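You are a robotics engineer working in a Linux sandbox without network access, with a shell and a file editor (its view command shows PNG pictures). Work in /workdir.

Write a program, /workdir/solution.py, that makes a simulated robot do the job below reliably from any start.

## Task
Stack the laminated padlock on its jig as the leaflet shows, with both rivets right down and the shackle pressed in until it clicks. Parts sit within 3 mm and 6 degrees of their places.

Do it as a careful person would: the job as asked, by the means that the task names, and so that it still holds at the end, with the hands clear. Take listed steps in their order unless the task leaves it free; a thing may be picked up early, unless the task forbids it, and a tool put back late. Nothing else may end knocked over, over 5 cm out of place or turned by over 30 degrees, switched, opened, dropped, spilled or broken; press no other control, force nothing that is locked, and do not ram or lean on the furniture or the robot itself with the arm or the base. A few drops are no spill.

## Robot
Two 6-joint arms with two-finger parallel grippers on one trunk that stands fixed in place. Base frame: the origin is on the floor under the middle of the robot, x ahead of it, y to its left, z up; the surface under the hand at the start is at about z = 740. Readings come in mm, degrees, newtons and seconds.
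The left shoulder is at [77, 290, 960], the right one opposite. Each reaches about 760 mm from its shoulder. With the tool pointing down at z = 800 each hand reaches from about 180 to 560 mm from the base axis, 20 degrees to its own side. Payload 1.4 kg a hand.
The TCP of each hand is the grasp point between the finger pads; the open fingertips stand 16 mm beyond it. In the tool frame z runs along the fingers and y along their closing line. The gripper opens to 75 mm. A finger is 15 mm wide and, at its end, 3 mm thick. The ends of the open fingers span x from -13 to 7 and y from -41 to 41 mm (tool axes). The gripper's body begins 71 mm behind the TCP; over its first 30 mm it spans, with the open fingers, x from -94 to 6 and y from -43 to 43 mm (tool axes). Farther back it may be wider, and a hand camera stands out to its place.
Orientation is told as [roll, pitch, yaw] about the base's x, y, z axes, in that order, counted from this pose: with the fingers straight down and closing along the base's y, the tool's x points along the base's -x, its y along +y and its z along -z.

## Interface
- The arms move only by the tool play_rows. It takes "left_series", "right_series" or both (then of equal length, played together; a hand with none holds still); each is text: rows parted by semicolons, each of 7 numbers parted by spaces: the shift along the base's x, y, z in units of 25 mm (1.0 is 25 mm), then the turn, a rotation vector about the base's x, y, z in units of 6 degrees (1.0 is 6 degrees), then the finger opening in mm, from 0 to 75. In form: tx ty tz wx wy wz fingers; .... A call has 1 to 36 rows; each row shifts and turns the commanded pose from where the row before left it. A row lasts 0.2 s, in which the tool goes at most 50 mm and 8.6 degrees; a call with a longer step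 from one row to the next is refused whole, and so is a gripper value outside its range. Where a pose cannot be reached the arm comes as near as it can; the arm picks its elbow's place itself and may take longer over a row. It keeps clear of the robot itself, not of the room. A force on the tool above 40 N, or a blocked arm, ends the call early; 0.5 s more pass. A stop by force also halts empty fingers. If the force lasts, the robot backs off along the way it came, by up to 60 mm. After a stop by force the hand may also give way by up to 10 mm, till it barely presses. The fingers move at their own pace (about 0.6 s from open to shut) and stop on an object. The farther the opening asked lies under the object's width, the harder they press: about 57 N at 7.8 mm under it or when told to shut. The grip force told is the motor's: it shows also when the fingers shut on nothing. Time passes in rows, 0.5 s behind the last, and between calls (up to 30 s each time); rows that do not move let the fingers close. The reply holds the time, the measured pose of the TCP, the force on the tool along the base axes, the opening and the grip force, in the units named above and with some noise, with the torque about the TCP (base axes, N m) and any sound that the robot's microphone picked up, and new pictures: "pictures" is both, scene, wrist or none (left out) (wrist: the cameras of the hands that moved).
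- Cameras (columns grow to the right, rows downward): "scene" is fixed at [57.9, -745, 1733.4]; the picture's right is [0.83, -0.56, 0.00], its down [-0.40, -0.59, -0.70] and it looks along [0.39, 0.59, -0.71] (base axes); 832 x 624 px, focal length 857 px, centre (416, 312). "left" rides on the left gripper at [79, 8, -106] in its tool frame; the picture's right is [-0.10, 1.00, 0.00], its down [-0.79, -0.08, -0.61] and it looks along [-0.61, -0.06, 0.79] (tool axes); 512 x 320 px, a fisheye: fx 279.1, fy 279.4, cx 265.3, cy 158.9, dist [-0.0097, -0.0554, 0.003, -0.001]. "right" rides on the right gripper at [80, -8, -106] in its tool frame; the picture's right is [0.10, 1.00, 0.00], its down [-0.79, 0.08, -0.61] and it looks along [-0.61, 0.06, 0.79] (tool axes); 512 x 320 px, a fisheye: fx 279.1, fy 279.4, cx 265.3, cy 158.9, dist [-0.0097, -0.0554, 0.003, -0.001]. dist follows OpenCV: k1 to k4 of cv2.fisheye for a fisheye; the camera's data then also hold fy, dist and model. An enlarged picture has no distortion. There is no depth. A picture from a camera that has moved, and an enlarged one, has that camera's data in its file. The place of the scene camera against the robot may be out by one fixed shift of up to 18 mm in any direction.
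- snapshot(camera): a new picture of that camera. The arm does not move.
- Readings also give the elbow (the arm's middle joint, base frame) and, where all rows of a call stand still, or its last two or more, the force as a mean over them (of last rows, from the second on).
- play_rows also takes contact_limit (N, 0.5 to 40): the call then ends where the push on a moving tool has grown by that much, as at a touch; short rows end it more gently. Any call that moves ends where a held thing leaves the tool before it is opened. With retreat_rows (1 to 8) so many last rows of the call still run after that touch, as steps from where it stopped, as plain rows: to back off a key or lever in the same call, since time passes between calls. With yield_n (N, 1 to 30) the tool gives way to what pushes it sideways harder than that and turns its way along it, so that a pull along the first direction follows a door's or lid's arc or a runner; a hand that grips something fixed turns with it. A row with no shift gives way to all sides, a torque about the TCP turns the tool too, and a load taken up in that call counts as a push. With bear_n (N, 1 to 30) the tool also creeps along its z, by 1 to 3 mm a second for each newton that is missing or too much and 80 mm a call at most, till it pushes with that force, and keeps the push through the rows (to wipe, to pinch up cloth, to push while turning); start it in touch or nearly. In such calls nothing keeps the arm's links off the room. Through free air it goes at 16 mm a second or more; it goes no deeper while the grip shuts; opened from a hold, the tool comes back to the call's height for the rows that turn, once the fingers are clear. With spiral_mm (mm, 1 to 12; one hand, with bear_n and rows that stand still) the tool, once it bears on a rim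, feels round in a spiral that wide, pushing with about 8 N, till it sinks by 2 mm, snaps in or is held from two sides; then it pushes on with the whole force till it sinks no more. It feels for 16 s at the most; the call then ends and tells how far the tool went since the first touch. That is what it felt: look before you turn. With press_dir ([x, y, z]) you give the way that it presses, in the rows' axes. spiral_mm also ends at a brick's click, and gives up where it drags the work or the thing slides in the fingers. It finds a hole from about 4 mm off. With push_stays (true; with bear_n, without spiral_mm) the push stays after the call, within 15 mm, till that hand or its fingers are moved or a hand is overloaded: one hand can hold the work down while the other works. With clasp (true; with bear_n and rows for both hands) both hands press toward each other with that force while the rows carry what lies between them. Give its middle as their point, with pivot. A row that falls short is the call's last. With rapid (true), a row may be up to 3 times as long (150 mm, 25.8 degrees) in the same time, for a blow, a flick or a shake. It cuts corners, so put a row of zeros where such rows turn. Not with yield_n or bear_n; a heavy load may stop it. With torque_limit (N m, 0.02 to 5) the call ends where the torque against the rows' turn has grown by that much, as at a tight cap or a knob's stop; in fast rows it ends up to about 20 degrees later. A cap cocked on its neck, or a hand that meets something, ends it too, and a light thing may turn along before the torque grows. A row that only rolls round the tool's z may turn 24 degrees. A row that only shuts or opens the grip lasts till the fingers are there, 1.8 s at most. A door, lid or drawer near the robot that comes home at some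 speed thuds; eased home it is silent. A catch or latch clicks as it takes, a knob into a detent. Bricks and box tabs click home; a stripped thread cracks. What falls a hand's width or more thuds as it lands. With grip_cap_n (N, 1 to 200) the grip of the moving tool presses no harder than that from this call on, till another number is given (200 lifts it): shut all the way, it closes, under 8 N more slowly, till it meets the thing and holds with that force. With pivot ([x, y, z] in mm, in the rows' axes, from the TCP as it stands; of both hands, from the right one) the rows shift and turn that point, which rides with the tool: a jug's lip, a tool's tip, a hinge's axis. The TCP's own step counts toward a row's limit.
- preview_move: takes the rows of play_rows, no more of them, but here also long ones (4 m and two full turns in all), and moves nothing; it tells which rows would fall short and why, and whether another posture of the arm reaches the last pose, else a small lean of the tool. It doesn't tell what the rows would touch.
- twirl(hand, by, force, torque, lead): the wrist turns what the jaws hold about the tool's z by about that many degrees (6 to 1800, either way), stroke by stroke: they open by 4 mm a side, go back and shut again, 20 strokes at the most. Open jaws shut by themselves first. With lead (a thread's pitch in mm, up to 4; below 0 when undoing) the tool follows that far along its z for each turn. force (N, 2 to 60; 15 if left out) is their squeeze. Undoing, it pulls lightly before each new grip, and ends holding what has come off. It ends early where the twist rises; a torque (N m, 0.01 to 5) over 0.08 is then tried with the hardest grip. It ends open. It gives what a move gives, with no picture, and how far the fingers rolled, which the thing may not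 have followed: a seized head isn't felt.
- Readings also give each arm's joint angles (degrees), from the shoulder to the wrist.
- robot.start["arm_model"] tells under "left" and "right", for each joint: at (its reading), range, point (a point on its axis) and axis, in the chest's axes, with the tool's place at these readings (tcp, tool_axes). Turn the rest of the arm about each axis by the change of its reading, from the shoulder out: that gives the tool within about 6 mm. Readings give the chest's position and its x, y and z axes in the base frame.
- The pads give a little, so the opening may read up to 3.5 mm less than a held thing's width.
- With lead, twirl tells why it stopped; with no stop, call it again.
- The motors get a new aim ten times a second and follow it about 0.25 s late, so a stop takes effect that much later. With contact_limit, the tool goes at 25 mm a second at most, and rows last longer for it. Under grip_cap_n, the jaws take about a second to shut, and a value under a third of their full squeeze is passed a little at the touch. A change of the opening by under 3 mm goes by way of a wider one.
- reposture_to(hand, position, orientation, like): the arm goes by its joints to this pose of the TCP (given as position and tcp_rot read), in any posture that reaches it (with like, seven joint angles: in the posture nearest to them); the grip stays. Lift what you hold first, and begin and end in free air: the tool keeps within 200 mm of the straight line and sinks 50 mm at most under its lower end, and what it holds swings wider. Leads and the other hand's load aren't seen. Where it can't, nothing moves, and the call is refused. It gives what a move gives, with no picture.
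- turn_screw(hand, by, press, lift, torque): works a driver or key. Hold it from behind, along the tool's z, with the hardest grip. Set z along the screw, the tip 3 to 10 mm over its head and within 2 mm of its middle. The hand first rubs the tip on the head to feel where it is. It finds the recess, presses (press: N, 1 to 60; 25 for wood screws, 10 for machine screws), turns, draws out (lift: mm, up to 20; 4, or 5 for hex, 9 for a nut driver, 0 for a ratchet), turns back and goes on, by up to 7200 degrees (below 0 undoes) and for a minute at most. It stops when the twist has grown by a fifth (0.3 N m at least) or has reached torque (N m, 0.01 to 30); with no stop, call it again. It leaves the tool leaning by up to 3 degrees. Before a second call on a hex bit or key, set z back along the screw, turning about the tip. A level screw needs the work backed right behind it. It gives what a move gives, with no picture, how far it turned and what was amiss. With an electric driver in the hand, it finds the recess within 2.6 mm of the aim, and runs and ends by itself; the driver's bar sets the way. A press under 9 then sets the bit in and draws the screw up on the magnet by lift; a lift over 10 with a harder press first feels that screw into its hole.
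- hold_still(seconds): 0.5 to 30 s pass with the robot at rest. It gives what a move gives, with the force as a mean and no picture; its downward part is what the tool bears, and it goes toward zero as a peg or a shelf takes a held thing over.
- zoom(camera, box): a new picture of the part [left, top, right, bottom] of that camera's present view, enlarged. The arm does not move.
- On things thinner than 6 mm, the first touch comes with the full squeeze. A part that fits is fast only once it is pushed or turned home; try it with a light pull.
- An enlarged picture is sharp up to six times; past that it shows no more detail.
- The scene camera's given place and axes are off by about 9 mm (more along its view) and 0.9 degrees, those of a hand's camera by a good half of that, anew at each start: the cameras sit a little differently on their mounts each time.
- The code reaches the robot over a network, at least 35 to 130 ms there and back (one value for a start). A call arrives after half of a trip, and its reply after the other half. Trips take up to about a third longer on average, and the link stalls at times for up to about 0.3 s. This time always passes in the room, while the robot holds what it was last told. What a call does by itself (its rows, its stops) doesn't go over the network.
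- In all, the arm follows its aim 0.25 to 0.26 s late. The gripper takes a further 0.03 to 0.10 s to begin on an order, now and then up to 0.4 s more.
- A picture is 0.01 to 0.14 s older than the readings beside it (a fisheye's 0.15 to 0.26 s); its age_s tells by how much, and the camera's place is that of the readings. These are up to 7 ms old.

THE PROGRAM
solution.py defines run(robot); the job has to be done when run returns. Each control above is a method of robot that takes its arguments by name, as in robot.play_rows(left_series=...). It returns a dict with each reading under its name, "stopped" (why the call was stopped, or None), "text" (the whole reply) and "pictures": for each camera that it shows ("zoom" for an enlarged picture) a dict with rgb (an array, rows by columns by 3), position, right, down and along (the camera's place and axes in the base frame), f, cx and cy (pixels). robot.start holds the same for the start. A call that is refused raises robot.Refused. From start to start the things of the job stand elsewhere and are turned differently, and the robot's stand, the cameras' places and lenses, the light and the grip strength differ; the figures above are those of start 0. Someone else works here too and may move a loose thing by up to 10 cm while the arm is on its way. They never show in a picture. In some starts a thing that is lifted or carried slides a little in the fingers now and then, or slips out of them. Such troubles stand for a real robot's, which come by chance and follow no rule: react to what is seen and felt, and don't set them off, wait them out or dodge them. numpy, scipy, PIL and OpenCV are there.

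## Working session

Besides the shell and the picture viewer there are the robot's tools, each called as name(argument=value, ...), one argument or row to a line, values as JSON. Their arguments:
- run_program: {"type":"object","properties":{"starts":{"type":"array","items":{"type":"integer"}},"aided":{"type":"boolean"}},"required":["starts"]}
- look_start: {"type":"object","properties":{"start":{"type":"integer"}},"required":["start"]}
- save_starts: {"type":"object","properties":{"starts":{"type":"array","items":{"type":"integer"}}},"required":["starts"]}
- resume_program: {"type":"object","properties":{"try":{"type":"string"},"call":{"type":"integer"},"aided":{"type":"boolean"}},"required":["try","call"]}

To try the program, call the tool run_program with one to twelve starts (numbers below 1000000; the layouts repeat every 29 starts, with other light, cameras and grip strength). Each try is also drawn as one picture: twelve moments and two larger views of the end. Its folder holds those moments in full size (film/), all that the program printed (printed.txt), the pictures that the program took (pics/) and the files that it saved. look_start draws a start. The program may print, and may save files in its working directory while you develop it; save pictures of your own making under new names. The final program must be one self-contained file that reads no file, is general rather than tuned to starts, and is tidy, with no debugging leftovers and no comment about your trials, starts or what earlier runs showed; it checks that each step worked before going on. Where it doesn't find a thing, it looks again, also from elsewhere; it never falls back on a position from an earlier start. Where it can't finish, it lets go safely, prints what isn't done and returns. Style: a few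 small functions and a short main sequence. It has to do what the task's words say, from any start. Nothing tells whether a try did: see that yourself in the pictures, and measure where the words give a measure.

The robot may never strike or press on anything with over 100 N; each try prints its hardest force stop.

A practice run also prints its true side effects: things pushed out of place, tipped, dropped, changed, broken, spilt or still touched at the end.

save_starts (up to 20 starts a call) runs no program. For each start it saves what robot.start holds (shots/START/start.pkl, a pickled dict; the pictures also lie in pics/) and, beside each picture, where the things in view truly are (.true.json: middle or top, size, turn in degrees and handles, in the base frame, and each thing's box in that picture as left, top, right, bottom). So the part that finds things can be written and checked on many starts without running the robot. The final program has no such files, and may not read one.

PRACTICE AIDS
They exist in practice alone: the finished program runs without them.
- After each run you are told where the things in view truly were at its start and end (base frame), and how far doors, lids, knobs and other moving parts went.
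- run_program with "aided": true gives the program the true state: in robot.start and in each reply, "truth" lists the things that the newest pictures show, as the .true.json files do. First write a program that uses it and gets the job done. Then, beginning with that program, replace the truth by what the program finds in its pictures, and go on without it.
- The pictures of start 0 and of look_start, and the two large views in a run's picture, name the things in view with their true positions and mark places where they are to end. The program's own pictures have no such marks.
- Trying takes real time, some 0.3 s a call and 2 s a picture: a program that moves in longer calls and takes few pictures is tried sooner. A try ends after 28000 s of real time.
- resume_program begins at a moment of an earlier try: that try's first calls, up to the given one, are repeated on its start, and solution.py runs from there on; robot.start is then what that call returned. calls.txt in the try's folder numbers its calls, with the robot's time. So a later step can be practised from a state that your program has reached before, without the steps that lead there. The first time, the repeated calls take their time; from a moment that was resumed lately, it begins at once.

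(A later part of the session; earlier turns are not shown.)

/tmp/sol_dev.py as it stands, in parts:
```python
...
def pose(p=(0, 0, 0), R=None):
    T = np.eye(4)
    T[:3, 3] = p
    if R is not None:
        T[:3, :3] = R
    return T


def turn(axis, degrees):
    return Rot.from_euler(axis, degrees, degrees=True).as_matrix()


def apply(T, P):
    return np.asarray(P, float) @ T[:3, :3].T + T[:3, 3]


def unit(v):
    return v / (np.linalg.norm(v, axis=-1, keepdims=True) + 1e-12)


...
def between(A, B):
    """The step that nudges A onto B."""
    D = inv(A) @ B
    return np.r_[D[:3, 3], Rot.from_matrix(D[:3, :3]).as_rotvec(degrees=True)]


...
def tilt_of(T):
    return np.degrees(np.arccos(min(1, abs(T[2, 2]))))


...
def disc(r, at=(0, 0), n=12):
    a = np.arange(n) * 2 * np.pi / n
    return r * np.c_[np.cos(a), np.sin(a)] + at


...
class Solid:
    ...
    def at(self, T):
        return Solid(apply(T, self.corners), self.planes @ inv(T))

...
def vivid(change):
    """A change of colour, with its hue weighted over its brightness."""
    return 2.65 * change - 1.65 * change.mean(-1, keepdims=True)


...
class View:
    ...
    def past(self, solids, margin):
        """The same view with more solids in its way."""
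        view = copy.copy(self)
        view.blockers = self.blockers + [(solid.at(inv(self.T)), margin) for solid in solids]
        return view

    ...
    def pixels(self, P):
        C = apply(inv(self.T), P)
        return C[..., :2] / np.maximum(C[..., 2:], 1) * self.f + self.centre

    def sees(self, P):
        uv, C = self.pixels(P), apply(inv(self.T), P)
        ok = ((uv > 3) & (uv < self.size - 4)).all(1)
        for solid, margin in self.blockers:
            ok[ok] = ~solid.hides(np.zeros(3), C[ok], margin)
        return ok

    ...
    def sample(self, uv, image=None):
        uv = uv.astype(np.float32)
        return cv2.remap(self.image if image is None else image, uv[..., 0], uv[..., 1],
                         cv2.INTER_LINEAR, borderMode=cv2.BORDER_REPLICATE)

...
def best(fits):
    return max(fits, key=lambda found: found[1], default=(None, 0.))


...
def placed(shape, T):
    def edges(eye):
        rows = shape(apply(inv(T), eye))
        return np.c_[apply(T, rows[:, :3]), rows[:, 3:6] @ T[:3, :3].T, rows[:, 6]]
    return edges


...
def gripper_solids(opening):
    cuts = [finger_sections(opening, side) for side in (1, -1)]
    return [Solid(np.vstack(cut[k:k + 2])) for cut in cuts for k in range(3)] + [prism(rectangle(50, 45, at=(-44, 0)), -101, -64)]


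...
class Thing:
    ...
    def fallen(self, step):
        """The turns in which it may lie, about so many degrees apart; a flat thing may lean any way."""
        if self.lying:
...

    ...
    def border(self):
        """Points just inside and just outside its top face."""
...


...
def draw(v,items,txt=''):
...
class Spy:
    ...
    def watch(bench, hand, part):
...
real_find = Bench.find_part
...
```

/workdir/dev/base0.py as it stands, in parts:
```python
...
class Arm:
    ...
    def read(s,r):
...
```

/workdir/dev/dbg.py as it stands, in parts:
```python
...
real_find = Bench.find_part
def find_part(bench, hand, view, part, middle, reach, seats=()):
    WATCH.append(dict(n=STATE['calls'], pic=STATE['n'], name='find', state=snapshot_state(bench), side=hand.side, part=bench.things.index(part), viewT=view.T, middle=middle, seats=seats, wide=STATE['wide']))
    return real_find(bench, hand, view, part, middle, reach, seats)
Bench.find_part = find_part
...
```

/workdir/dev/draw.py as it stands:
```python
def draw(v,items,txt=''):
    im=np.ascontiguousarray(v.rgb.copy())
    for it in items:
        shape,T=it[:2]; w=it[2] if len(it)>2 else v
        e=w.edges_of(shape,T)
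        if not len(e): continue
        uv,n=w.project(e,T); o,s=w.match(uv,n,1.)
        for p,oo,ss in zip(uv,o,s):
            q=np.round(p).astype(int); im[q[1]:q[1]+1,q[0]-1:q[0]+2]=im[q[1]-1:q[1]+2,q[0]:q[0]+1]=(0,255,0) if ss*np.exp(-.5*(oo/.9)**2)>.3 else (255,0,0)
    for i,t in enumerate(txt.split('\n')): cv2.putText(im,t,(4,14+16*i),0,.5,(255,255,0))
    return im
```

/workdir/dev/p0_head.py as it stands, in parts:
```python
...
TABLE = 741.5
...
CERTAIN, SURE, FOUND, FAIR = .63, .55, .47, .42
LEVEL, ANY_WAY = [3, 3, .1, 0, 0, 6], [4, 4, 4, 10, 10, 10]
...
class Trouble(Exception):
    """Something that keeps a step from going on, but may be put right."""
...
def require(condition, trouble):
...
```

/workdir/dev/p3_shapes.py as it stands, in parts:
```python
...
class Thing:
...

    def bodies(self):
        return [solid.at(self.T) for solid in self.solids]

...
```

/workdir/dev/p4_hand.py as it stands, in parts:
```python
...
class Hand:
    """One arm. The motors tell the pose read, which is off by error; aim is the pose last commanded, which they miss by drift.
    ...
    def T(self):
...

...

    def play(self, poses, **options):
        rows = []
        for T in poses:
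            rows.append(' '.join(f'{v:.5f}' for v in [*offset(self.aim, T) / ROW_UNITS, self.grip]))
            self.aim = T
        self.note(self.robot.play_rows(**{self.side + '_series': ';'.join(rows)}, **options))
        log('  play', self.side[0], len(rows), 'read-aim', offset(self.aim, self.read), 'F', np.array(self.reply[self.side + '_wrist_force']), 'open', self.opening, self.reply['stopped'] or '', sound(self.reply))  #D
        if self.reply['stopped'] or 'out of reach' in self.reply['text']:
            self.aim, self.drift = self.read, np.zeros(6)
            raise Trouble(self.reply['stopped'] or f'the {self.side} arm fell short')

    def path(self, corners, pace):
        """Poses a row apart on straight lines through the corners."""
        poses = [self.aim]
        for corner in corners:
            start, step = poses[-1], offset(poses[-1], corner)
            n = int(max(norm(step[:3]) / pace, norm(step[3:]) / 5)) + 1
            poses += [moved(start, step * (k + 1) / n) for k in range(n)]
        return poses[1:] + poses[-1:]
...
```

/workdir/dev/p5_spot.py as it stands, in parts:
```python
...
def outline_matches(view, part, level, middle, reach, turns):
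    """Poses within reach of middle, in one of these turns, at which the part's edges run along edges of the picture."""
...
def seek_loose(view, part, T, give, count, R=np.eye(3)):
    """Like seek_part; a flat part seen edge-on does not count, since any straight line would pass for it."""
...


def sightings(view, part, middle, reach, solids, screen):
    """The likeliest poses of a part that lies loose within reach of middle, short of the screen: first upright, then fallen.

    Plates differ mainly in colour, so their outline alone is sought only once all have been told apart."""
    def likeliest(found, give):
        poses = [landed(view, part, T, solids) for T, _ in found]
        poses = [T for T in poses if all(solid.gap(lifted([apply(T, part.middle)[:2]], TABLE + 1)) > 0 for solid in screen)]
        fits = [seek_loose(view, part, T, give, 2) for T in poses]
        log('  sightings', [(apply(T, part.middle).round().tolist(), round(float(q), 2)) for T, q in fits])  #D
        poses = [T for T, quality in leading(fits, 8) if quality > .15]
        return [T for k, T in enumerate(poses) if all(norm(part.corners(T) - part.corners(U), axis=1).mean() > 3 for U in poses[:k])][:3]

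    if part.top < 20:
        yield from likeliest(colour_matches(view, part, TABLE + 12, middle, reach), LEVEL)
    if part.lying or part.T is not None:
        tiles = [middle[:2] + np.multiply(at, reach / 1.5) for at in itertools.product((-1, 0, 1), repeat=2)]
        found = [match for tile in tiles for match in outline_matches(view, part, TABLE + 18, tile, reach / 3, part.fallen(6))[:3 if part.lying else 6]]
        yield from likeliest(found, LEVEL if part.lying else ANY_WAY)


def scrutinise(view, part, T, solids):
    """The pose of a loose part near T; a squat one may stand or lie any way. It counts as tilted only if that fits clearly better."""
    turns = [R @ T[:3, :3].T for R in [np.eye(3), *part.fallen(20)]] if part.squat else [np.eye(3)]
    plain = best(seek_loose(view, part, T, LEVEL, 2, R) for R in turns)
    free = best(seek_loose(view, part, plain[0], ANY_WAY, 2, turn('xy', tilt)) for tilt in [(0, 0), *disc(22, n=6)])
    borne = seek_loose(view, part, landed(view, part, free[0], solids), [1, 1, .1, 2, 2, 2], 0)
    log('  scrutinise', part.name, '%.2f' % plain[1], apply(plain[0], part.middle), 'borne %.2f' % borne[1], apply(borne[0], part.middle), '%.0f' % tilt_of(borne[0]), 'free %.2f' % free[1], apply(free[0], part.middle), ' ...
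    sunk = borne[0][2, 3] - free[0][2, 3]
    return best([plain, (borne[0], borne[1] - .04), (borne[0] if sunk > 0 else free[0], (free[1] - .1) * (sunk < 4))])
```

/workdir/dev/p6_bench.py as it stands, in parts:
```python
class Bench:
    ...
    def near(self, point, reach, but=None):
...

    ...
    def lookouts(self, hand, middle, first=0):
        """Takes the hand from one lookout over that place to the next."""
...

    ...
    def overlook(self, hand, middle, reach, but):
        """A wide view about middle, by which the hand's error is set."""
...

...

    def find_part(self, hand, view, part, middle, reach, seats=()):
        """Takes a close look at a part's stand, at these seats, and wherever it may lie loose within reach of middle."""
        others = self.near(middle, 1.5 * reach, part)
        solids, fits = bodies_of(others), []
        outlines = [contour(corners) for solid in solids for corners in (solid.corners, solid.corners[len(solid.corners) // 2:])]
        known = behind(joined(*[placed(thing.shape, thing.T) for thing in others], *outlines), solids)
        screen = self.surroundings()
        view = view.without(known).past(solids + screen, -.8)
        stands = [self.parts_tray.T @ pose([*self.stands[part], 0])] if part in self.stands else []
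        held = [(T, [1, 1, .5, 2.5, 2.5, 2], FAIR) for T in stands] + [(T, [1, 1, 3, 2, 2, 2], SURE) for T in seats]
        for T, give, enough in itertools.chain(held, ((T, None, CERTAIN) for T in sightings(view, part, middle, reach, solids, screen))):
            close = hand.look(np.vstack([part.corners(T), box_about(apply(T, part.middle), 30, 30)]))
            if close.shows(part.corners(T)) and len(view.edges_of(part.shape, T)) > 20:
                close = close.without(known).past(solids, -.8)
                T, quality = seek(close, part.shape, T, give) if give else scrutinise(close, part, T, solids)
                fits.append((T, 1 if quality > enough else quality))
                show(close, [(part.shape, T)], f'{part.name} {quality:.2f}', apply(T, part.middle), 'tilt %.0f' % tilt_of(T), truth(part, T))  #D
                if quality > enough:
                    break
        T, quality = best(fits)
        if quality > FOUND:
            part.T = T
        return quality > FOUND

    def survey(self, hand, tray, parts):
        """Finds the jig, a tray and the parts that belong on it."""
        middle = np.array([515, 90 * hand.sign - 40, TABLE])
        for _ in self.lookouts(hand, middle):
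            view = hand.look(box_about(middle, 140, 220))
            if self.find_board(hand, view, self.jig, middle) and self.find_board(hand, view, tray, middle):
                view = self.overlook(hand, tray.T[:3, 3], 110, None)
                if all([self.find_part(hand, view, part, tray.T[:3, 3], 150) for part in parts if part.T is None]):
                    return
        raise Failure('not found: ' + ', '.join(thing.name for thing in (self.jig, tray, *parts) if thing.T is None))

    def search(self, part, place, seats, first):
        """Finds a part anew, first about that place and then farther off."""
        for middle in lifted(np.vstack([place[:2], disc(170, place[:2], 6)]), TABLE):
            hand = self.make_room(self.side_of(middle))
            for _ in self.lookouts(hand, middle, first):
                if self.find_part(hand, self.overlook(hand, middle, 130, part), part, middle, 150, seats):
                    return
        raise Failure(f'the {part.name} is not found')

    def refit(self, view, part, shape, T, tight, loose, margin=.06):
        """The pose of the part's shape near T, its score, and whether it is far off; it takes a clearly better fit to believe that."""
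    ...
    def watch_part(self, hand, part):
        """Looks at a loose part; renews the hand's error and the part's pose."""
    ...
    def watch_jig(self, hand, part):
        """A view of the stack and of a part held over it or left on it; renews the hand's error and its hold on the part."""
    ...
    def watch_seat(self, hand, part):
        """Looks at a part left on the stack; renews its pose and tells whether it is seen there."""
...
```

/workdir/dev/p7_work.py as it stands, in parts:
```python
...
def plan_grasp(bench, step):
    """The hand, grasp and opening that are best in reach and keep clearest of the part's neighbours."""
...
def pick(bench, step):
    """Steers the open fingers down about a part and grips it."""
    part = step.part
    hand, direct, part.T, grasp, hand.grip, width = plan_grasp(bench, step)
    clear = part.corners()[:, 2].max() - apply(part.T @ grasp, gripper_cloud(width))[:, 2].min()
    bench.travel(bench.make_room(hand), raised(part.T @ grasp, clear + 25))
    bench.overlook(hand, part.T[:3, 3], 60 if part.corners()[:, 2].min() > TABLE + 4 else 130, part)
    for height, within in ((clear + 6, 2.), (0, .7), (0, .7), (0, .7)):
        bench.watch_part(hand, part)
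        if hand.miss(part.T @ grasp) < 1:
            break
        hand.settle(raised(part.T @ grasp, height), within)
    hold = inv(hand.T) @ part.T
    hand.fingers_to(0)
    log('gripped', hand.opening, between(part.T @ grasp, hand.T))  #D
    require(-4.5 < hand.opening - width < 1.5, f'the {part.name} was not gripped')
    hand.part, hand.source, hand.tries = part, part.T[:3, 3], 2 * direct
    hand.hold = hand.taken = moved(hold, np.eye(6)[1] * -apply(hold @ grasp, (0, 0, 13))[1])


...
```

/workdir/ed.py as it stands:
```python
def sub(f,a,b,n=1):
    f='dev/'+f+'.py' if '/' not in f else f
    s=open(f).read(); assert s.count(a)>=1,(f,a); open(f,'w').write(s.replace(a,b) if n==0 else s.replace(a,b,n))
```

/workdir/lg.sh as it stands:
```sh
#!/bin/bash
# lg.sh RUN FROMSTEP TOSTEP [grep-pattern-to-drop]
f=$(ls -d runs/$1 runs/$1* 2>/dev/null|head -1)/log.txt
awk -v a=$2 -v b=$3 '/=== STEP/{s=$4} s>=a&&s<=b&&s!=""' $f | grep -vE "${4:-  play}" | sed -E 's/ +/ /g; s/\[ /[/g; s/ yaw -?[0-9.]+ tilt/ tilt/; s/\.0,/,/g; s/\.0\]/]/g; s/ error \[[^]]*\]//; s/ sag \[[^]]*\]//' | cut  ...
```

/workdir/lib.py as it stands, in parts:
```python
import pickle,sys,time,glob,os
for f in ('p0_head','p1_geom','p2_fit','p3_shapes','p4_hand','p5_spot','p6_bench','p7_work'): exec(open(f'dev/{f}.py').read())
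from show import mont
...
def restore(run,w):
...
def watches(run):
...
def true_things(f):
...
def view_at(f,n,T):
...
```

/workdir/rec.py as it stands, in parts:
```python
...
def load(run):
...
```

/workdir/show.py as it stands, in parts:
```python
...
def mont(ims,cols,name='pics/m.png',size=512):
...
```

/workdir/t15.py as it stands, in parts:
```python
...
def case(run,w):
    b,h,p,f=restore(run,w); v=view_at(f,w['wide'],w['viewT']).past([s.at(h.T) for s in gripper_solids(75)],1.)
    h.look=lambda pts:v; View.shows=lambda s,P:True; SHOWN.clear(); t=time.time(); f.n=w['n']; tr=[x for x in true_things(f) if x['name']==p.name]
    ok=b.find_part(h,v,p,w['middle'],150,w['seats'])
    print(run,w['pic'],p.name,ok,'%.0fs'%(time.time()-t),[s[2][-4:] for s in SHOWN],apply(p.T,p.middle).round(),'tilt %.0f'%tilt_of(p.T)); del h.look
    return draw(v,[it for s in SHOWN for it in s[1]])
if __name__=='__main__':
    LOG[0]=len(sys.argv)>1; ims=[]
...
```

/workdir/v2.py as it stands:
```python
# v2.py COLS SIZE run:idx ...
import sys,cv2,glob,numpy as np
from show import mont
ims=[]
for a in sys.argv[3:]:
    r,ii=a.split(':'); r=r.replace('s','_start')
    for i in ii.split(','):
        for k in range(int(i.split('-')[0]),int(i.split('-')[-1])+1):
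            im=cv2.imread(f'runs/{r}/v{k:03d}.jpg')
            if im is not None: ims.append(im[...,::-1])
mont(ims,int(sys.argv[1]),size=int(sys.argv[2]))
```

```bash
cd /workdir && python - <<'E'
from ed import sub
sub('p6_bench','''    def watch_seat(self, hand, part):
        """Looks at a part left on the stack; renews its pose and tells whether it is seen there."""
        part.T, quality, _ = self.refit(self.watch_jig(hand, part), part, part.stacked, part.T, [.4, .4, .5, .3, .3, .7], [.6, .6, 4, 4, 4, 2])
        return quality > part.faint + .1 * (not part.round)
''','''    def watch_seat(self, hand, part, guide):
        """Looks at a part left on the stack; renews its pose and tells whether it is seen there, a small one by its colour."""
        view = self.watch_jig(hand, part)
        part.T, quality, _ = self.refit(view, part, part.stacked, part.T, [.4, .4, .5, .3, .3, .7], [.6, .6, 4, 4, 4, 2])
        shade = np.median(view.sample(view.pixels(apply(part.T, part.border()[0]))[None])[0], 0)
        return quality > FOUND if part.length > 30 else norm(vivid(shade - part.colour)) < norm(vivid(shade - guide.colour))
''')
sub('p7_work',"bench.watch_seat(hand, part)","bench.watch_seat(hand, part, step.guide)")
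sub('p7_work',"tilt_of(part.T) < 4 and","tilt_of(part.T) < 8 and")
sub('dbg',"def watch(bench, hand, part):","def watch(bench, hand, part, *more):")
sub('dbg',"try: return real(bench, hand, part)","try: return real(bench, hand, part, *more)")
E
D='  play| settle| locate|overlook|sightings|scrutinise| refit| at \[| feed [0-9]*[1-9] '
./lg.sh 030_start29 10 10 "$D" | head -22 | cut -c1-130; echo; ./lg.sh 030_start8 8 8 "$D" | head -24 | cut -c1-130; echo;  ./lg.sh 030_start14 10 10 "$D" | head -18 | cut -c1-130
```

```text
[664] === STEP 10 cpu 369 t 760.1 962.9
[664] plan shackle right direct cost 0.5 own lean 20 tool [20.00 2.32 3.93] open 54.4 foot 34.0
[678] gripped 42.1 [-0.34 -0.38 -0.25 0.07 1.40 -0.09]
[683] SABOTAGE shackle
[683] TROUBLE dropped on purpose
[690] PIC 282 shackle 0.07 [583.90 -185.13 777.93] tilt 2 TRUE [485, -174, 753] tilt 90 z [748, 757]
[691] PIC 283 shackle 0.67 [504.12 -180.44 754.83] tilt 90 TRUE [485, -174, 753] tilt 90 z [748, 757]
[691] plan shackle right rough cost 17.1 own lean 77 tool [15.00 0.02 2.07] open 20.3 foot 48.7
[699] gripped 10.0 [-1.57 -0.47 -0.98 0.20 -0.71 0.02]
[700] lay down shackle cost 10.9 [390.83 -173.07 741.50] [18.00 0.00 120.00] part tilt 87
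[710] PIC 290 shackle 0.06 [585.06 -185.47 778.00] tilt 0 TRUE [367, -153, 745] tilt 90 z [740, 749]
[711] PIC 291 shackle 0.74 [387.77 -171.89 746.19] tilt 90 TRUE [367, -153, 745] tilt 90 z [740, 749]
[711] plan shackle right direct cost 6.4 own lean 55 tool [-35.00 0.00 86.54] open 54.4 foot 28.5
[719] gripped 42.2 [1.61 -0.45 -0.68 -0.03 -0.07 -0.10]
[723] feed 0 gap 9.7 [1.04 1.82 -34.72 0.10 -0.13 0.15] lag [1.32 -1.90 -1.80]
[740] feed 0 gap 12.4 [1.98 1.44 -37.38 0.43 -0.08 -0.04] lag [-1.17 -3.31 -2.83]
[755] feed 10 gap 1.9 [-0.14 1.13 -26.85 -0.14 0.09 -0.02] lag [0.96 0.02 -1.87]
[775] feed 0 gap 15.0 [-1.12 -0.40 -39.96 -0.08 0.37 0.13] lag [2.66 -0.77 0.60]
[790] feed 10 gap -1.9 [-2.23 -0.37 -23.09 -0.83 0.77 0.25] lag [4.07 2.69 5.69]
[801] feed 0 gap 15.1 [0.84 -0.78 -40.06 -0.39 0.05 -0.15] lag [2.54 -0.92 0.01]
[821] feed 0 gap 16.9 [-0.84 -0.37 -41.91 -0.26 0.35 -0.03] lag [2.98 -1.55 2.00]
[843] feed 0 gap 15.4 [1.66 -0.62 -40.37 -0.27 0.16 -0.07] lag [2.04 -1.25 0.69]

[417] === STEP 8 cpu 136 t 555.9 524.7
[417] plan rivet right direct cost 0.5 own lean 25 tool [25.00 -0.08 -0.05] open 19.2 foot 29.0
[427] gripped 6.9 [-0.39 0.81 -0.62 0.02 -0.78 0.08]
[432] SABOTAGE rivet
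[432] TROUBLE dropped on purpose
[439] PIC 153 rivet 0.07 [474.37 -249.96 764.93] tilt 1 TRUE [524, -255, 765] tilt 0 z [748, 782]
[440] PIC 154 rivet 0.39 [489.63 -154.93 755.28] tilt 78 TRUE [482, -162, 765] tilt 0 z [748, 782]
[441] PIC 155 rivet 0.38 [491.10 -161.71 752.55] tilt 80 TRUE [482, -162, 765] tilt 0 z [748, 782]
[442] PIC 156 rivet 0.25 [541.18 -126.46 744.65] tilt 86 TRUE [482, -162, 765] tilt 0 z [748, 782]
[445] PIC 158 rivet 0.04 [475.42 -250.10 765.02] tilt 1 TRUE [524, -255, 765] tilt 0 z [748, 782]
[446] PIC 159 rivet 0.45 [490.75 -151.55 753.10] tilt 86 TRUE [482, -162, 765] tilt 0 z [748, 782]
[447] PIC 160 rivet 0.23 [480.25 -257.99 751.25] tilt 86 TRUE [524, -255, 765] tilt 0 z [748, 782]
[448] PIC 161 rivet 0.34 [511.93 -132.21 751.25] tilt 86 TRUE [482, -162, 765] tilt 0 z [748, 782]
[451] PIC 163 rivet 0.05 [475.03 -249.78 764.99] tilt 0 TRUE [524, -255, 765] tilt 0 z [748, 782]
[452] PIC 164 rivet 0.40 [491.27 -157.24 754.37] tilt 82 TRUE [482, -162, 765] tilt 0 z [748, 782]
[453] PIC 165 rivet 0.18 [550.46 -142.42 751.25] tilt 86 TRUE [482, -162, 765] tilt 0 z [748, 782]
[454] PIC 166 rivet 0.28 [493.22 -150.52 751.25] tilt 86 TRUE [482, -162, 765] tilt 0 z [748, 782]
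[457] PIC 168 rivet 0.04 [475.10 -250.09 765.00] tilt 0 TRUE [524, -255, 765] tilt 0 z [748, 782]
[458] PIC 169 rivet 0.45 [495.27 -154.13 751.25] tilt 86 TRUE [482, -162, 765] tilt 0 z [748, 782]
[459] PIC 170 rivet 0.22 [515.28 -153.46 754.80] tilt 70 TRUE [482, -162, 765] tilt 0 z [748, 782]
[460] PIC 171 rivet 0.29 [522.63 -145.48 751.25] tilt 86 TRUE [482, -162, 765] tilt 0 z [748, 782]
[463] PIC 173 rivet 0.10 [473.02 -249.48 764.83] tilt 4 TRUE [524, -255, 765] tilt 0 z [748, 782]
[464] PIC 174 rivet 0.39 [489.22 -161.59 751.25] tilt 86 TRUE [482, -162, 765] tilt 0 z [748, 782]
[465] PIC 175 rivet 0.39 [486.11 -155.27 757.48] tilt 68 TRUE [482, -162, 765] tilt 0 z [748, 782]

[585] === STEP 10 cpu 194 t 579.0 768.3
[585] plan shackle right direct cost 1.0 own lean 25 tool [25.00 2.48 -2.65] open 54.4 foot 34.0
[601] gripped 42.6 [0.26 -0.84 -0.53 0.10 1.10 -0.03]
[606] SABOTAGE shackle
[606] TROUBLE dropped on purpose
[613] PIC 209 shackle 0.07 [549.24 -183.16 777.97] tilt 1 TRUE [543, -158, 764] tilt 98 z [743, 785]
[614] PIC 210 shackle 0.33 [530.17 -159.19 760.54] tilt 78 TRUE [543, -158, 764] tilt 98 z [743, 785]
[615] PIC 211 shackle 0.25 [541.23 -149.67 757.58] tilt 87 TRUE [543, -158, 764] tilt 98 z [743, 785]
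[616] PIC 212 shackle 0.21 [515.67 -184.71 752.80] tilt 90 TRUE [543, -158, 764] tilt 98 z [743, 785]
[619] PIC 214 shackle 0.07 [549.17 -183.10 777.98] tilt 1 TRUE [543, -158, 764] tilt 98 z [743, 785]
[620] PIC 215 shackle 0.43 [534.93 -158.69 757.38] tilt 88 TRUE [543, -158, 764] tilt 98 z [743, 785]
[621] PIC 216 shackle 0.28 [532.47 -168.05 767.97] tilt 90 TRUE [543, -158, 764] tilt 98 z [743, 785]
[622] PIC 217 shackle 0.41 [538.97 -168.40 757.43] tilt 80 TRUE [543, -158, 764] tilt 98 z [743, 785]
[625] PIC 219 shackle 0.06 [549.25 -183.20 777.99] tilt 1 TRUE [543, -158, 764] tilt 98 z [743, 785]
[626] PIC 220 shackle 0.26 [501.32 27.61 746.20] tilt 90 TRUE [543, -158, 764] tilt 98 z [743, 785]
[627] PIC 221 shackle 0.37 [537.88 -160.04 752.80] tilt 90 TRUE [543, -158, 764] tilt 98 z [743, 785]
[628] PIC 222 shackle 0.34 [530.19 -160.04 761.36] tilt 77 TRUE [543, -158, 764] tilt 98 z [743, 785]
[631] PIC 224 shackle 0.04 [549.49 -183.38 778.00] tilt 1 TRUE [543, -158, 764] tilt 98 z [743, 785]
```

```bash
cd /workdir && D='  play| settle| locate|overlook|sightings|scrutinise| refit| at \[| feed [0-9]*[1-9] |PIC'
./lg.sh 030_start29 10 10 "$D" | sed -n 14,22p | cut -c1-130; ./lg.sh 030_start14 10 10 "$D" | sed -n 6,16p | cut -c1-150; grep -E "PIC.*shackle at" runs/030_start29/log.txt | sed -E 's/ +/ /g' | cut -c1-140 | sed -n '6,40p' | awk 'NR%3==1'; python v2.py 4 420 030s8:154,159 030s14:210,215 030s29:296,298,300,304
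```

```text
[775] feed 0 gap 15.0 [-1.12 -0.40 -39.96 -0.08 0.37 0.13] lag [2.66 -0.77 0.60]
[790] feed 10 gap -1.9 [-2.23 -0.37 -23.09 -0.83 0.77 0.25] lag [4.07 2.69 5.69]
[801] feed 0 gap 15.1 [0.84 -0.78 -40.06 -0.39 0.05 -0.15] lag [2.54 -0.92 0.01]
[821] feed 0 gap 16.9 [-0.84 -0.37 -41.91 -0.26 0.35 -0.03] lag [2.98 -1.55 2.00]
[843] feed 0 gap 15.4 [1.66 -0.62 -40.37 -0.27 0.16 -0.07] lag [2.04 -1.25 0.69]
[858] feed 10 gap -1.0 [-0.00 1.08 -24.03 -0.02 -0.15 -0.07] lag [-0.44 -1.25 -0.39]
[869] feed 0 gap 16.6 [-1.95 -2.63 -41.60 -0.27 0.38 -0.01] lag [1.91 0.71 1.68]
[870] TROUBLE stopped in row 2 (right hand): the held thing left the tool; the commanded pose is now the measured one
[1216] FAILED Traceback (most recent call last):
[634] plan shackle right rough cost 17.4 own lean 88 tool [20.00 -0.04 -4.17] open 20.3 foot 59.3
[651] TROUBLE the right arm fell short
[655] TROUBLE the right arm fell short
[659] TROUBLE the right arm fell short
[663] TROUBLE the right arm fell short
[667] TROUBLE the right arm fell short
[671] TROUBLE the right arm fell short
[675] TROUBLE the right arm fell short
[679] TROUBLE the right arm fell short
[683] TROUBLE the right arm fell short
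[687] TROUBLE the right arm fell short
[698] PIC 287 shackle at [ -48.30 -109.41 3.17 109.42 -30.96 108.99] TRUE [485.0, -174.0, 753.0] yaw 58.0 tilt 90 z [748.0, 757.0]
[718] PIC 295 shackle at [-142.13 -137.40 -4.46 -65.46 68.80 61.06] TRUE [367.0, -153.0, 745.0] yaw 173.0 tilt 90 z [740.0, 749.0]
[729] PIC 299 shackle at [-1.51 0.88 34.90 -0.40 0.57 0.23] TRUE [506.0, -46.0, 817.0] yaw 95.0 tilt 1 z [784.0, 850.0]
[746] PIC 302 shackle at [-0.82 2.46 39.77 -0.07 0.45 0.19] TRUE [506.0, -45.0, 822.0] yaw 97.0 tilt 10 z [789.0, 856.0]
[755] PIC 305 shackle at [-0.09 -0.93 38.05 0.13 -0.10 0.20] TRUE [506.0, -48.0, 821.0] yaw 97.0 tilt 9 z [787.0, 854.0]
[764] PIC 308 shackle at [ 1.61 0.43 32.74 0.43 -0.89 -0.02] TRUE [507.0, -47.0, 816.0] yaw 96.0 tilt 9 z [782.0, 849.0]
[781] PIC 311 shackle at [-2.04 1.23 40.11 -0.14 0.79 0.42] TRUE [505.0, -46.0, 823.0] yaw 97.0 tilt 10 z [789.0, 856.0]
[790] PIC 314 shackle at [ 1.30 0.48 34.29 0.77 -0.83 -0.07] TRUE [507.0, -47.0, 817.0] yaw 97.0 tilt 8 z [783.0, 851.0]
[807] PIC 317 shackle at [-0.32 -0.42 38.03 0.08 0.20 0.19] TRUE [506.0, -48.0, 821.0] yaw 97.0 tilt 9 z [787.0, 854.0]
[824] PIC 320 shackle at [-1.34 -0.36 44.89 -0.28 0.42 0.15] TRUE [505.0, -48.0, 827.0] yaw 97.0 tilt 9 z [794.0, 861.0]
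[833] PIC 323 shackle at [ 1.34 0.72 31.91 0.57 -0.89 0.19] TRUE [507.0, -47.0, 815.0] yaw 97.0 tilt 8 z [781.0, 848.0]
[849] PIC 326 shackle at [ 0.02 0.71 39.86 -0.11 0.23 0.15] TRUE [506.0, -47.0, 822.0] yaw 99.0 tilt 7 z [789.0, 856.0]
```

View /workdir/pics/m.png

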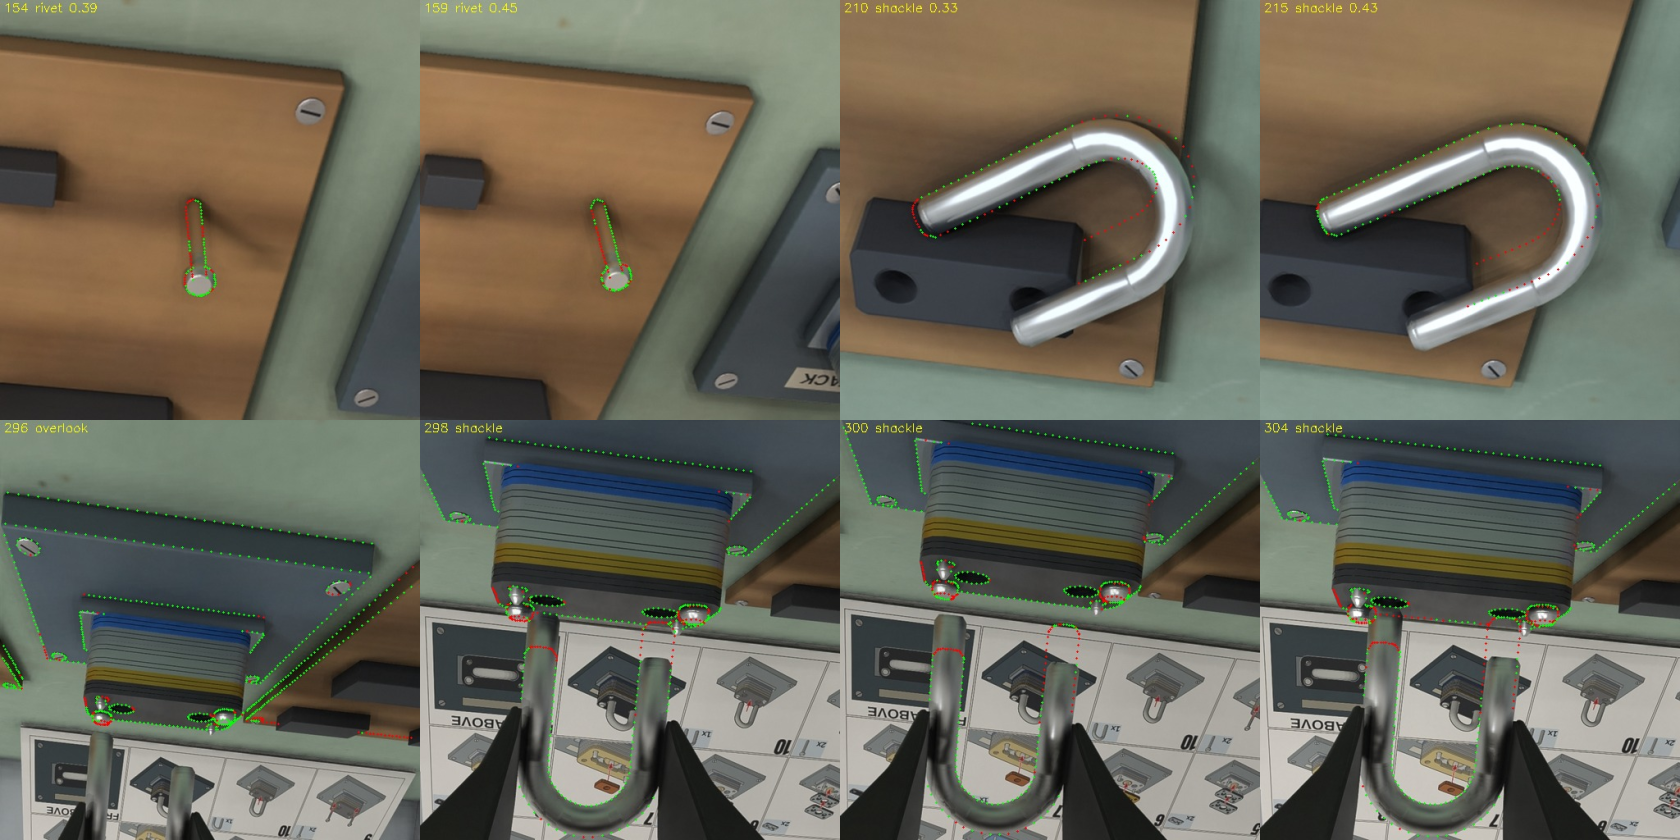

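```bash
cd /workdir && awk -F'[][]' '$2>=632 && $2<=659' runs/030_start14/log.txt | grep -vE 'sightings|scrut' | sed -E 's/ +/ /g' | cut -c1-160; python - <<'E'
import pickle,numpy as np
R,S=pickle.load(open('runs/030_start14/record.pkl','rb'))
for i in (650,654):
    n,k,r=R[i]; t=r['text']; j=t.find('right hand out'); print(i,r['t'],len(k['right_series'].split(';')),r['stopped'],t[j:j+200].replace('\n',' | ') if j>0 else '', r['right_joint angles'],r['right_position'],r['right_tcp_rot'])
E
```

```text
[632] PIC 225 shackle 0.56 [ 532.73 -159.06 765.10] tilt 78 TRUE [543.0, -158.0, 764.0] yaw 36.0 tilt 98 z [743.0, 785.0]
[633] PIC 226 shackle 0.26 [ 543.28 -148.73 752.80] tilt 90 TRUE [543.0, -158.0, 764.0] yaw 36.0 tilt 98 z [743.0, 785.0]
[634] PIC 227 shackle 0.41 [ 534.29 -167.90 765.58] tilt 90 TRUE [543.0, -158.0, 764.0] yaw 36.0 tilt 98 z [743.0, 785.0]
[634] plan shackle right rough cost 17.4 own lean 88 tool [20.00 -0.04 -4.17] open 20.3 foot 59.3
[635] play r 16 read-aim [ 6.00 -1.93 7.20 0.68 -1.24 0.01] F [-0.60 -0.40 0.50] open 20.6 
[636] locate 0.69 doubt 6.2 [-0.30 -1.39 -0.43 0.24 -0.04 0.20] twist -0.039
[636] PIC 228 overlook
[637] locate 0.58 doubt 1.2 [ 0.41 -0.21 -0.43 0.11 -0.05 0.08] twist -0.039
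[637] refit shackle 0.56 [ 0.22 -0.07 0.01 -0.01 0.00 1.57] 0.68 [ 0.35 -0.02 -0.32 2.83 1.48 2.97]
[637] PIC 229 shackle at [ 54.22 -138.15 18.81 -103.72 21.31 60.16] TRUE [543.0, -158.0, 764.0] yaw 36.0 tilt 98 z [743.0, 785.0]
[638] play r 3 read-aim [ 5.10 -3.62 6.41 -0.00 -1.05 -0.26] F [-1.00 -0.40 0.70] open 20.6 
[638] settle 1 [-0.17 -0.78 1.98 -0.09 -0.18 -0.15] drift [-3.78 3.68 0.39 0.01 0.37 0.04]
[639] locate 0.54 doubt 2.2 [-0.22 -0.52 0.37 -0.19 -0.01 -0.07] twist -0.039
[639] refit shackle 0.64 [-0.09 0.03 0.00 -0.01 0.01 -0.01] 0.64 [ 0.02 0.05 -0.12 -0.26 0.32 -0.18]
[639] PIC 230 shackle at [ 54.13 -138.13 18.82 -103.73 21.34 60.16] TRUE [543.0, -158.0, 764.0] yaw 36.0 tilt 98 z [743.0, 785.0]
[640] play r 4 read-aim [ 5.39 -3.00 6.32 0.10 -0.82 -0.26] F [-1.90 -1.20 0.80] open 20.6 
[641] play r 2 read-aim [ 4.30 -2.87 4.34 0.13 -0.53 -0.26] F [-1.40 -0.40 -0.30] open 20.6 
[642] play r 2 read-aim [ 4.01 -2.66 4.33 0.13 -0.44 -0.30] F [-4.30 -1.20 0.80] open 20.6 
[643] play r 2 read-aim [ 3.71 -2.70 4.14 0.17 -0.46 -0.31] F [-1.30 0.30 0.40] open 20.6 
[643] settle 4 [-0.25 0.17 1.42 -0.06 0.20 -0.14] drift [-3.51 3.33 -0.97 -0.03 0.30 0.17]
[644] locate 0.56 doubt 2.3 [ 0.49 -0.63 -0.10 0.35 0.45 -0.03] twist -0.039
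[644] refit shackle 0.32 [ 1.80 2.06 0.01 -0.03 -0.02 3.32] 0.78 [ 1.07 1.53 1.46 -12.12 5.56 -1.51]
[644] PIC 231 shackle at [ 55.06 -135.50 24.41 -111.55 33.25 63.50] TRUE [545.0, -156.0, 765.0] yaw 39.0 tilt 107 z [742.0, 788.0]
[645] play r 4 read-aim [ 4.09 -4.36 4.16 0.53 -0.32 0.04] F [-4.00 -1.60 0.50] open 20.6 
[646] play r 2 read-aim [ 2.38 -4.62 -1.65 0.06 0.05 0.04] F [-4.20 -2.30 0.10] open 20.6 
[647] play r 2 read-aim [ 3.26 -4.45 -3.20 0.10 0.08 0.08] F [2.30 0.30 0.40] open 20.6 
[648] play r 2 read-aim [ 2.35 -5.51 -3.95 -0.00 0.04 0.12] F [ 0.80 -0.60 0.20] open 20.6 
[649] play r 2 read-aim [ 0.02 -6.16 -8.71 0.02 0.74 -0.12] F [ 3.50 1.10 -0.90] open 20.6 
[649] settle 4 [-0.47 -0.67 -2.97 0.15 -0.13 -0.12] drift [-2.78 4.53 1.77 -0.10 0.06 0.08]
[650] locate 0.50 doubt 2.8 [-0.12 -1.18 -1.76 0.16 -0.19 -0.22] twist -0.039
[650] refit shackle 0.20 [-0.34 2.37 -0.00 0.01 -0.00 -0.96] 0.79 [ 1.36 3.29 0.82 -11.16 6.76 -1.86]
[650] PIC 232 shackle at [ 56.65 -130.57 28.35 -117.25 46.18 67.64] TRUE [546.0, -153.0, 765.0] yaw 39.0 tilt 114 z [742.0, 787.0]
[651] play r 4 read-aim [ 0.97 -8.32 8.29 7.17 -4.20 1.06] F [0.20 0.40 0.00] open 20.6 
[651] TROUBLE the right arm fell short
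[652] play r 3 read-aim [ 4.20 2.40 0.20 0.37 -1.08 0.06] F [1.10 1.00 0.10] open 20.6 
[653] play r 2 read-aim [ 1.19 0.59 1.70 0.22 -0.29 0.04] F [-2.20 -0.80 1.00] open 20.6 
[654] play r 3 read-aim [ 3.09 1.69 3.60 0.45 -0.77 0.08] F [-0.30 -0.70 0.20] open 20.6 
[655] play r 5 read-aim [-1.77 -0.86 -6.91 -0.03 -0.05 -0.04] F [-0.70 -0.60 1.20] open 20.6 
[655] TROUBLE the right arm fell short
[656] play r 3 read-aim [ 0.10 0.00 0.10 0.01 -0.10 -0.00] F [ 0.00 -0.10 0.90] open 20.6 
[657] play r 2 read-aim [ 0.79 0.59 1.10 0.11 -0.19 0.02] F [-0.60 0.00 1.50] open 20.6 
[658] play r 3 read-aim [ 0.89 0.59 1.10 0.11 -0.19 0.02] F [-0.90 0.60 0.60] open 20.6 
[659] play r 4 read-aim [ -4.15 -1.89 -20.42 -0.38 0.82 0.00] F [ 0.70 0.10 -1.60] open 20.6 
[659] TROUBLE the right arm fell short
650 871.8 4 None right hand out of reach, approached as far as the arm can: row 2 (row 2: the arm can't take that pose from this posture; short by 3.0 mm and 3.0 degrees) | right joints allow a turn about the tool's z o [24.3, 81.4, 0.0, 18.4, 76.3, 108.8, 21.0] [538.7, -126.7, 778.0] [-16.3, -10.3, 4.1]
654 876.5 5 None right hand out of reach, approached as far as the arm can: row 4 (row 4: the arm can't take that pose from this posture; short by 8.0 mm and 0.0 degrees) | right joints allow a turn about the tool's z o [24.4, 80.6, 0.0, 15.7, 78.2, 108.9, 21.0] [542.8, -124.1, 796.7] [-15.8, -11.8, 4.1]
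```

```bash
cd /workdir && export OMP_NUM_THREADS=1 && python - <<'E'
from ed import sub
sub('p3_shapes','''    def bodies(self):
''','''    def respin(self, T):
        """Takes T, which is its pose spun about its z, as its own axes from now on."""
        S, self.T = inv(T) @ self.T, T
        self.shape, self.stacked, self.solids = placed(self.shape, S), placed(self.stacked, S), [solid.at(S) for solid in self.solids]
        self.necks = [(apply(S, point), S[:3, :3] @ along, width) for point, along, width in self.necks]

    def bodies(self):
''')
sub('p7_work','''    hand, direct, part.T, grasp, hand.grip, width = plan_grasp(bench, step)
''','''    hand, direct, planned, grasp, hand.grip, width = plan_grasp(bench, step)
    part.respin(planned)
''')
sub('p7_work','''        bench.watch_part(hand, part)
''','''        bench.watch_part(hand, part)
        require(norm(between(planned, part.T)[3:]) < 15, f'the {part.name} has moved')
''')
sub('p4_hand','''    def play(self, poses, **options):
        rows = []''','''    def send(self, poses):
        """Plays a row for each pose; tells why the arm stopped or fell short, if it did."""
        rows = []''')
sub('p4_hand',", **options))","))")
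sub('p4_hand','''        if self.reply['stopped'] or 'out of reach' in self.reply['text']:
            self.aim, self.drift = self.read, np.zeros(6)
            raise Trouble(self.reply['stopped'] or f'the {self.side} arm fell short')
''','''        if self.reply['stopped'] or 'out of reach' in self.reply['text']:
            self.aim, self.drift = self.read, np.zeros(6)
            return self.reply['stopped'] or f'the {self.side} arm fell short'

    def play(self, poses):
        """Like send; an arm that falls short is drawn back a little toward the middle of its range."""
        trouble = self.send(poses)
        if trouble and not self.reply['stopped']:
            self.send([pose(25 * unit([380, 220 * self.sign, 950] - self.read[:3, 3])) @ self.read] * 2)
        require(not trouble, trouble)
''')
sub('p5_spot','''        found = [match for tile in tiles for match in outline_matches(view, part, TABLE + 18, tile, reach / 3, part.fallen(6))[:3 if part.lying else 6]]
''','''        turns = [np.eye(3), *part.fallen(6)]
        found = [match for tile in tiles for match in outline_matches(view, part, TABLE + 18, tile, reach / 3, turns)[:3 if part.lying else 6]]
''')
sub('p5_spot','''    plain = best(seek_loose(view, part, T, LEVEL, 2, R) for R in turns)
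    free = best(seek_loose(view, part, plain[0], ANY_WAY, 2, turn('xy', tilt)) for tilt in [(0, 0), *disc(22, n=6)])
''','''    plain = free = best(seek_loose(view, part, T, LEVEL, 2, R) for R in turns)
    for spin in (0, 180, 0):
        start = free[0] @ pose(R=turn('z', spin))
        tilts = [(0, 0), *disc(22, n=6)] if free is plain or free[1] < CERTAIN else []
        free = best([free, *[seek_loose(view, part, start, ANY_WAY, 2, turn('xy', tilt)) for tilt in tilts]])
''')
sub('p6_bench','''    def find_part(self, hand, view, part, middle, reach, seats=()):
        """Takes a close look at a part's stand, at these seats, and wherever it may lie loose within reach of middle."""''','''    def find_part(self, hand, view, part, middle, seats=(), least=FOUND):
        """Takes a close look at a part's stand, at these seats, and wherever it may lie loose about middle; tells whether it scores the least."""''')
sub('p6_bench',"others = self.near(middle, 1.5 * reach, part)\n        solids, fits","others = self.near(middle, 225, part)\n        solids, fits")
sub('p6_bench',"sightings(view, part, middle, reach, solids, screen)","sightings(view, part, middle, 150, solids, screen)")
sub('p6_bench','''        if quality > FOUND:
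            part.T = T
        return quality > FOUND
''','''        if quality > least:
            part.T = T
        return quality > least
''')
sub('p6_bench',"tray.T[:3, 3], 150) for part","tray.T[:3, 3]) for part")
sub('p6_bench','''            for _ in self.lookouts(hand, middle, first):
                if self.find_part(hand, self.overlook(hand, middle, 130, part), part, middle, 150, seats):
''','''            for least, _ in zip(np.linspace(FOUND + .02, part.faint + .04, 5), self.lookouts(hand, middle, first)):
                if self.find_part(hand, self.overlook(hand, middle, 130, part), part, middle, seats, least):
''')
sub('dbg',"def find_part(bench, hand, view, part, middle, reach, seats=()):","def find_part(bench, hand, view, part, middle, seats=(), *more):")
sub('dbg',"return real_find(bench, hand, view, part, middle, reach, seats)","return real_find(bench, hand, view, part, middle, seats, *more)")
sub('./t15.py',"w['middle'],150,w['seats']","w['middle'],w['seats']")
E
cat > t25.py <<'E'
# offline: find_part with the recorded close views (each candidate is looked at in the recorded close view that shows it best)
from lib import *
def case(run,pic,nxt=6):
    W=[w for w in watches(run) if w['name']=='find']; w=[w for w in W if w['pic']==pic][0]
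    b,h,p,f=restore(run,w); fing=[s.at(h.T) for s in gripper_solids(75)]
    v=view_at(f,w['wide'],w['viewT']).past(fing,1.)
    closes=[]; n=w['n']
    while f.R[n][0]=='zoom' and len(closes)<nxt: f.n=n; closes.append(Hand.look(h,v.T[:3,3][None]+v.T[:3,2]*200+np.eye(3))); n+=1
    def look(pts):
        c=[x for x in closes if x.sees(pts[:-4]).mean()>.95]
        return max(c,key=lambda x:x.f*1e-3-norm(x.pixels(pts.mean(0))-x.size/2)) if c else v
    h.look=look; SHOWN.clear(); t=time.time(); f.n=w['n']
    ok=b.find_part(h,v,p,w['middle'],w['seats']); del h.look
    tr=min([x for x in true_things(f) if x['name']==p.name] or [dict(centre=[0,0,0],tilt=0)],key=lambda x:norm(np.array(x['centre'])-apply(p.T,p.middle)))
    print(run,pic,p.name,ok,'%.0fs'%(time.time()-t),[s[2][-4:] for s in SHOWN],apply(p.T,p.middle).round(),'tilt %.0f'%tilt_of(p.T),'true',tr['centre'],tr['tilt'],flush=True)
    if not SHOWN: return draw(v,[])
    s=max(SHOWN,key=lambda s:s[2][-4:]); return draw(s[0],s[1],s[2])
if __name__=='__main__':
    ims=[]
    for a in sys.argv[1:]:
        r,ii=a.split(':')
        for i in ii.split(','): ims.append(case(r.replace('s','_start'),int(i)))
    mont(ims,4,size=420)
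E
python t25.py 030s8:153,158,163 030s14:209,214,219,224 030s31:148
```

```text
030_start8 153 rivet False 14s ['0.07', '0.36', '0.25', '0.26'] [ 480. -159.  837.] tilt 1 true [482.0, -162.0, 765.0] 0
030_start8 158 rivet False 15s ['0.04', '0.45', '0.28', '0.34'] [ 480. -159.  837.] tilt 1 true [482.0, -162.0, 765.0] 0
030_start8 163 rivet False 14s ['0.05', '0.36', '0.18', '0.30'] [ 480. -159.  837.] tilt 1 true [482.0, -162.0, 765.0] 0
030_start14 209 shackle False 15s ['0.07', '0.35', '0.27', '0.21'] [511. -75. 864.] tilt 3 true [543.0, -158.0, 764.0] 98
030_start14 214 shackle True 15s ['0.07', '0.48', '0.23', '0.19'] [ 530. -160.  769.] tilt 83 true [543.0, -158.0, 764.0] 98
030_start14 219 shackle False 15s ['0.06', '0.26', '0.37', '0.31'] [511. -75. 864.] tilt 3 true [543.0, -158.0, 764.0] 98
030_start14 224 shackle True 16s ['0.04', '0.59', '0.27', '0.41'] [ 533. -159.  764.] tilt 80 true [543.0, -158.0, 764.0] 98
030_start31 148 rivet False 13s ['0.05', '0.41', '0.27', '0.26'] [ 470. -180.  839.] tilt 1 true [490.0, -198.0, 751.0] 86
```

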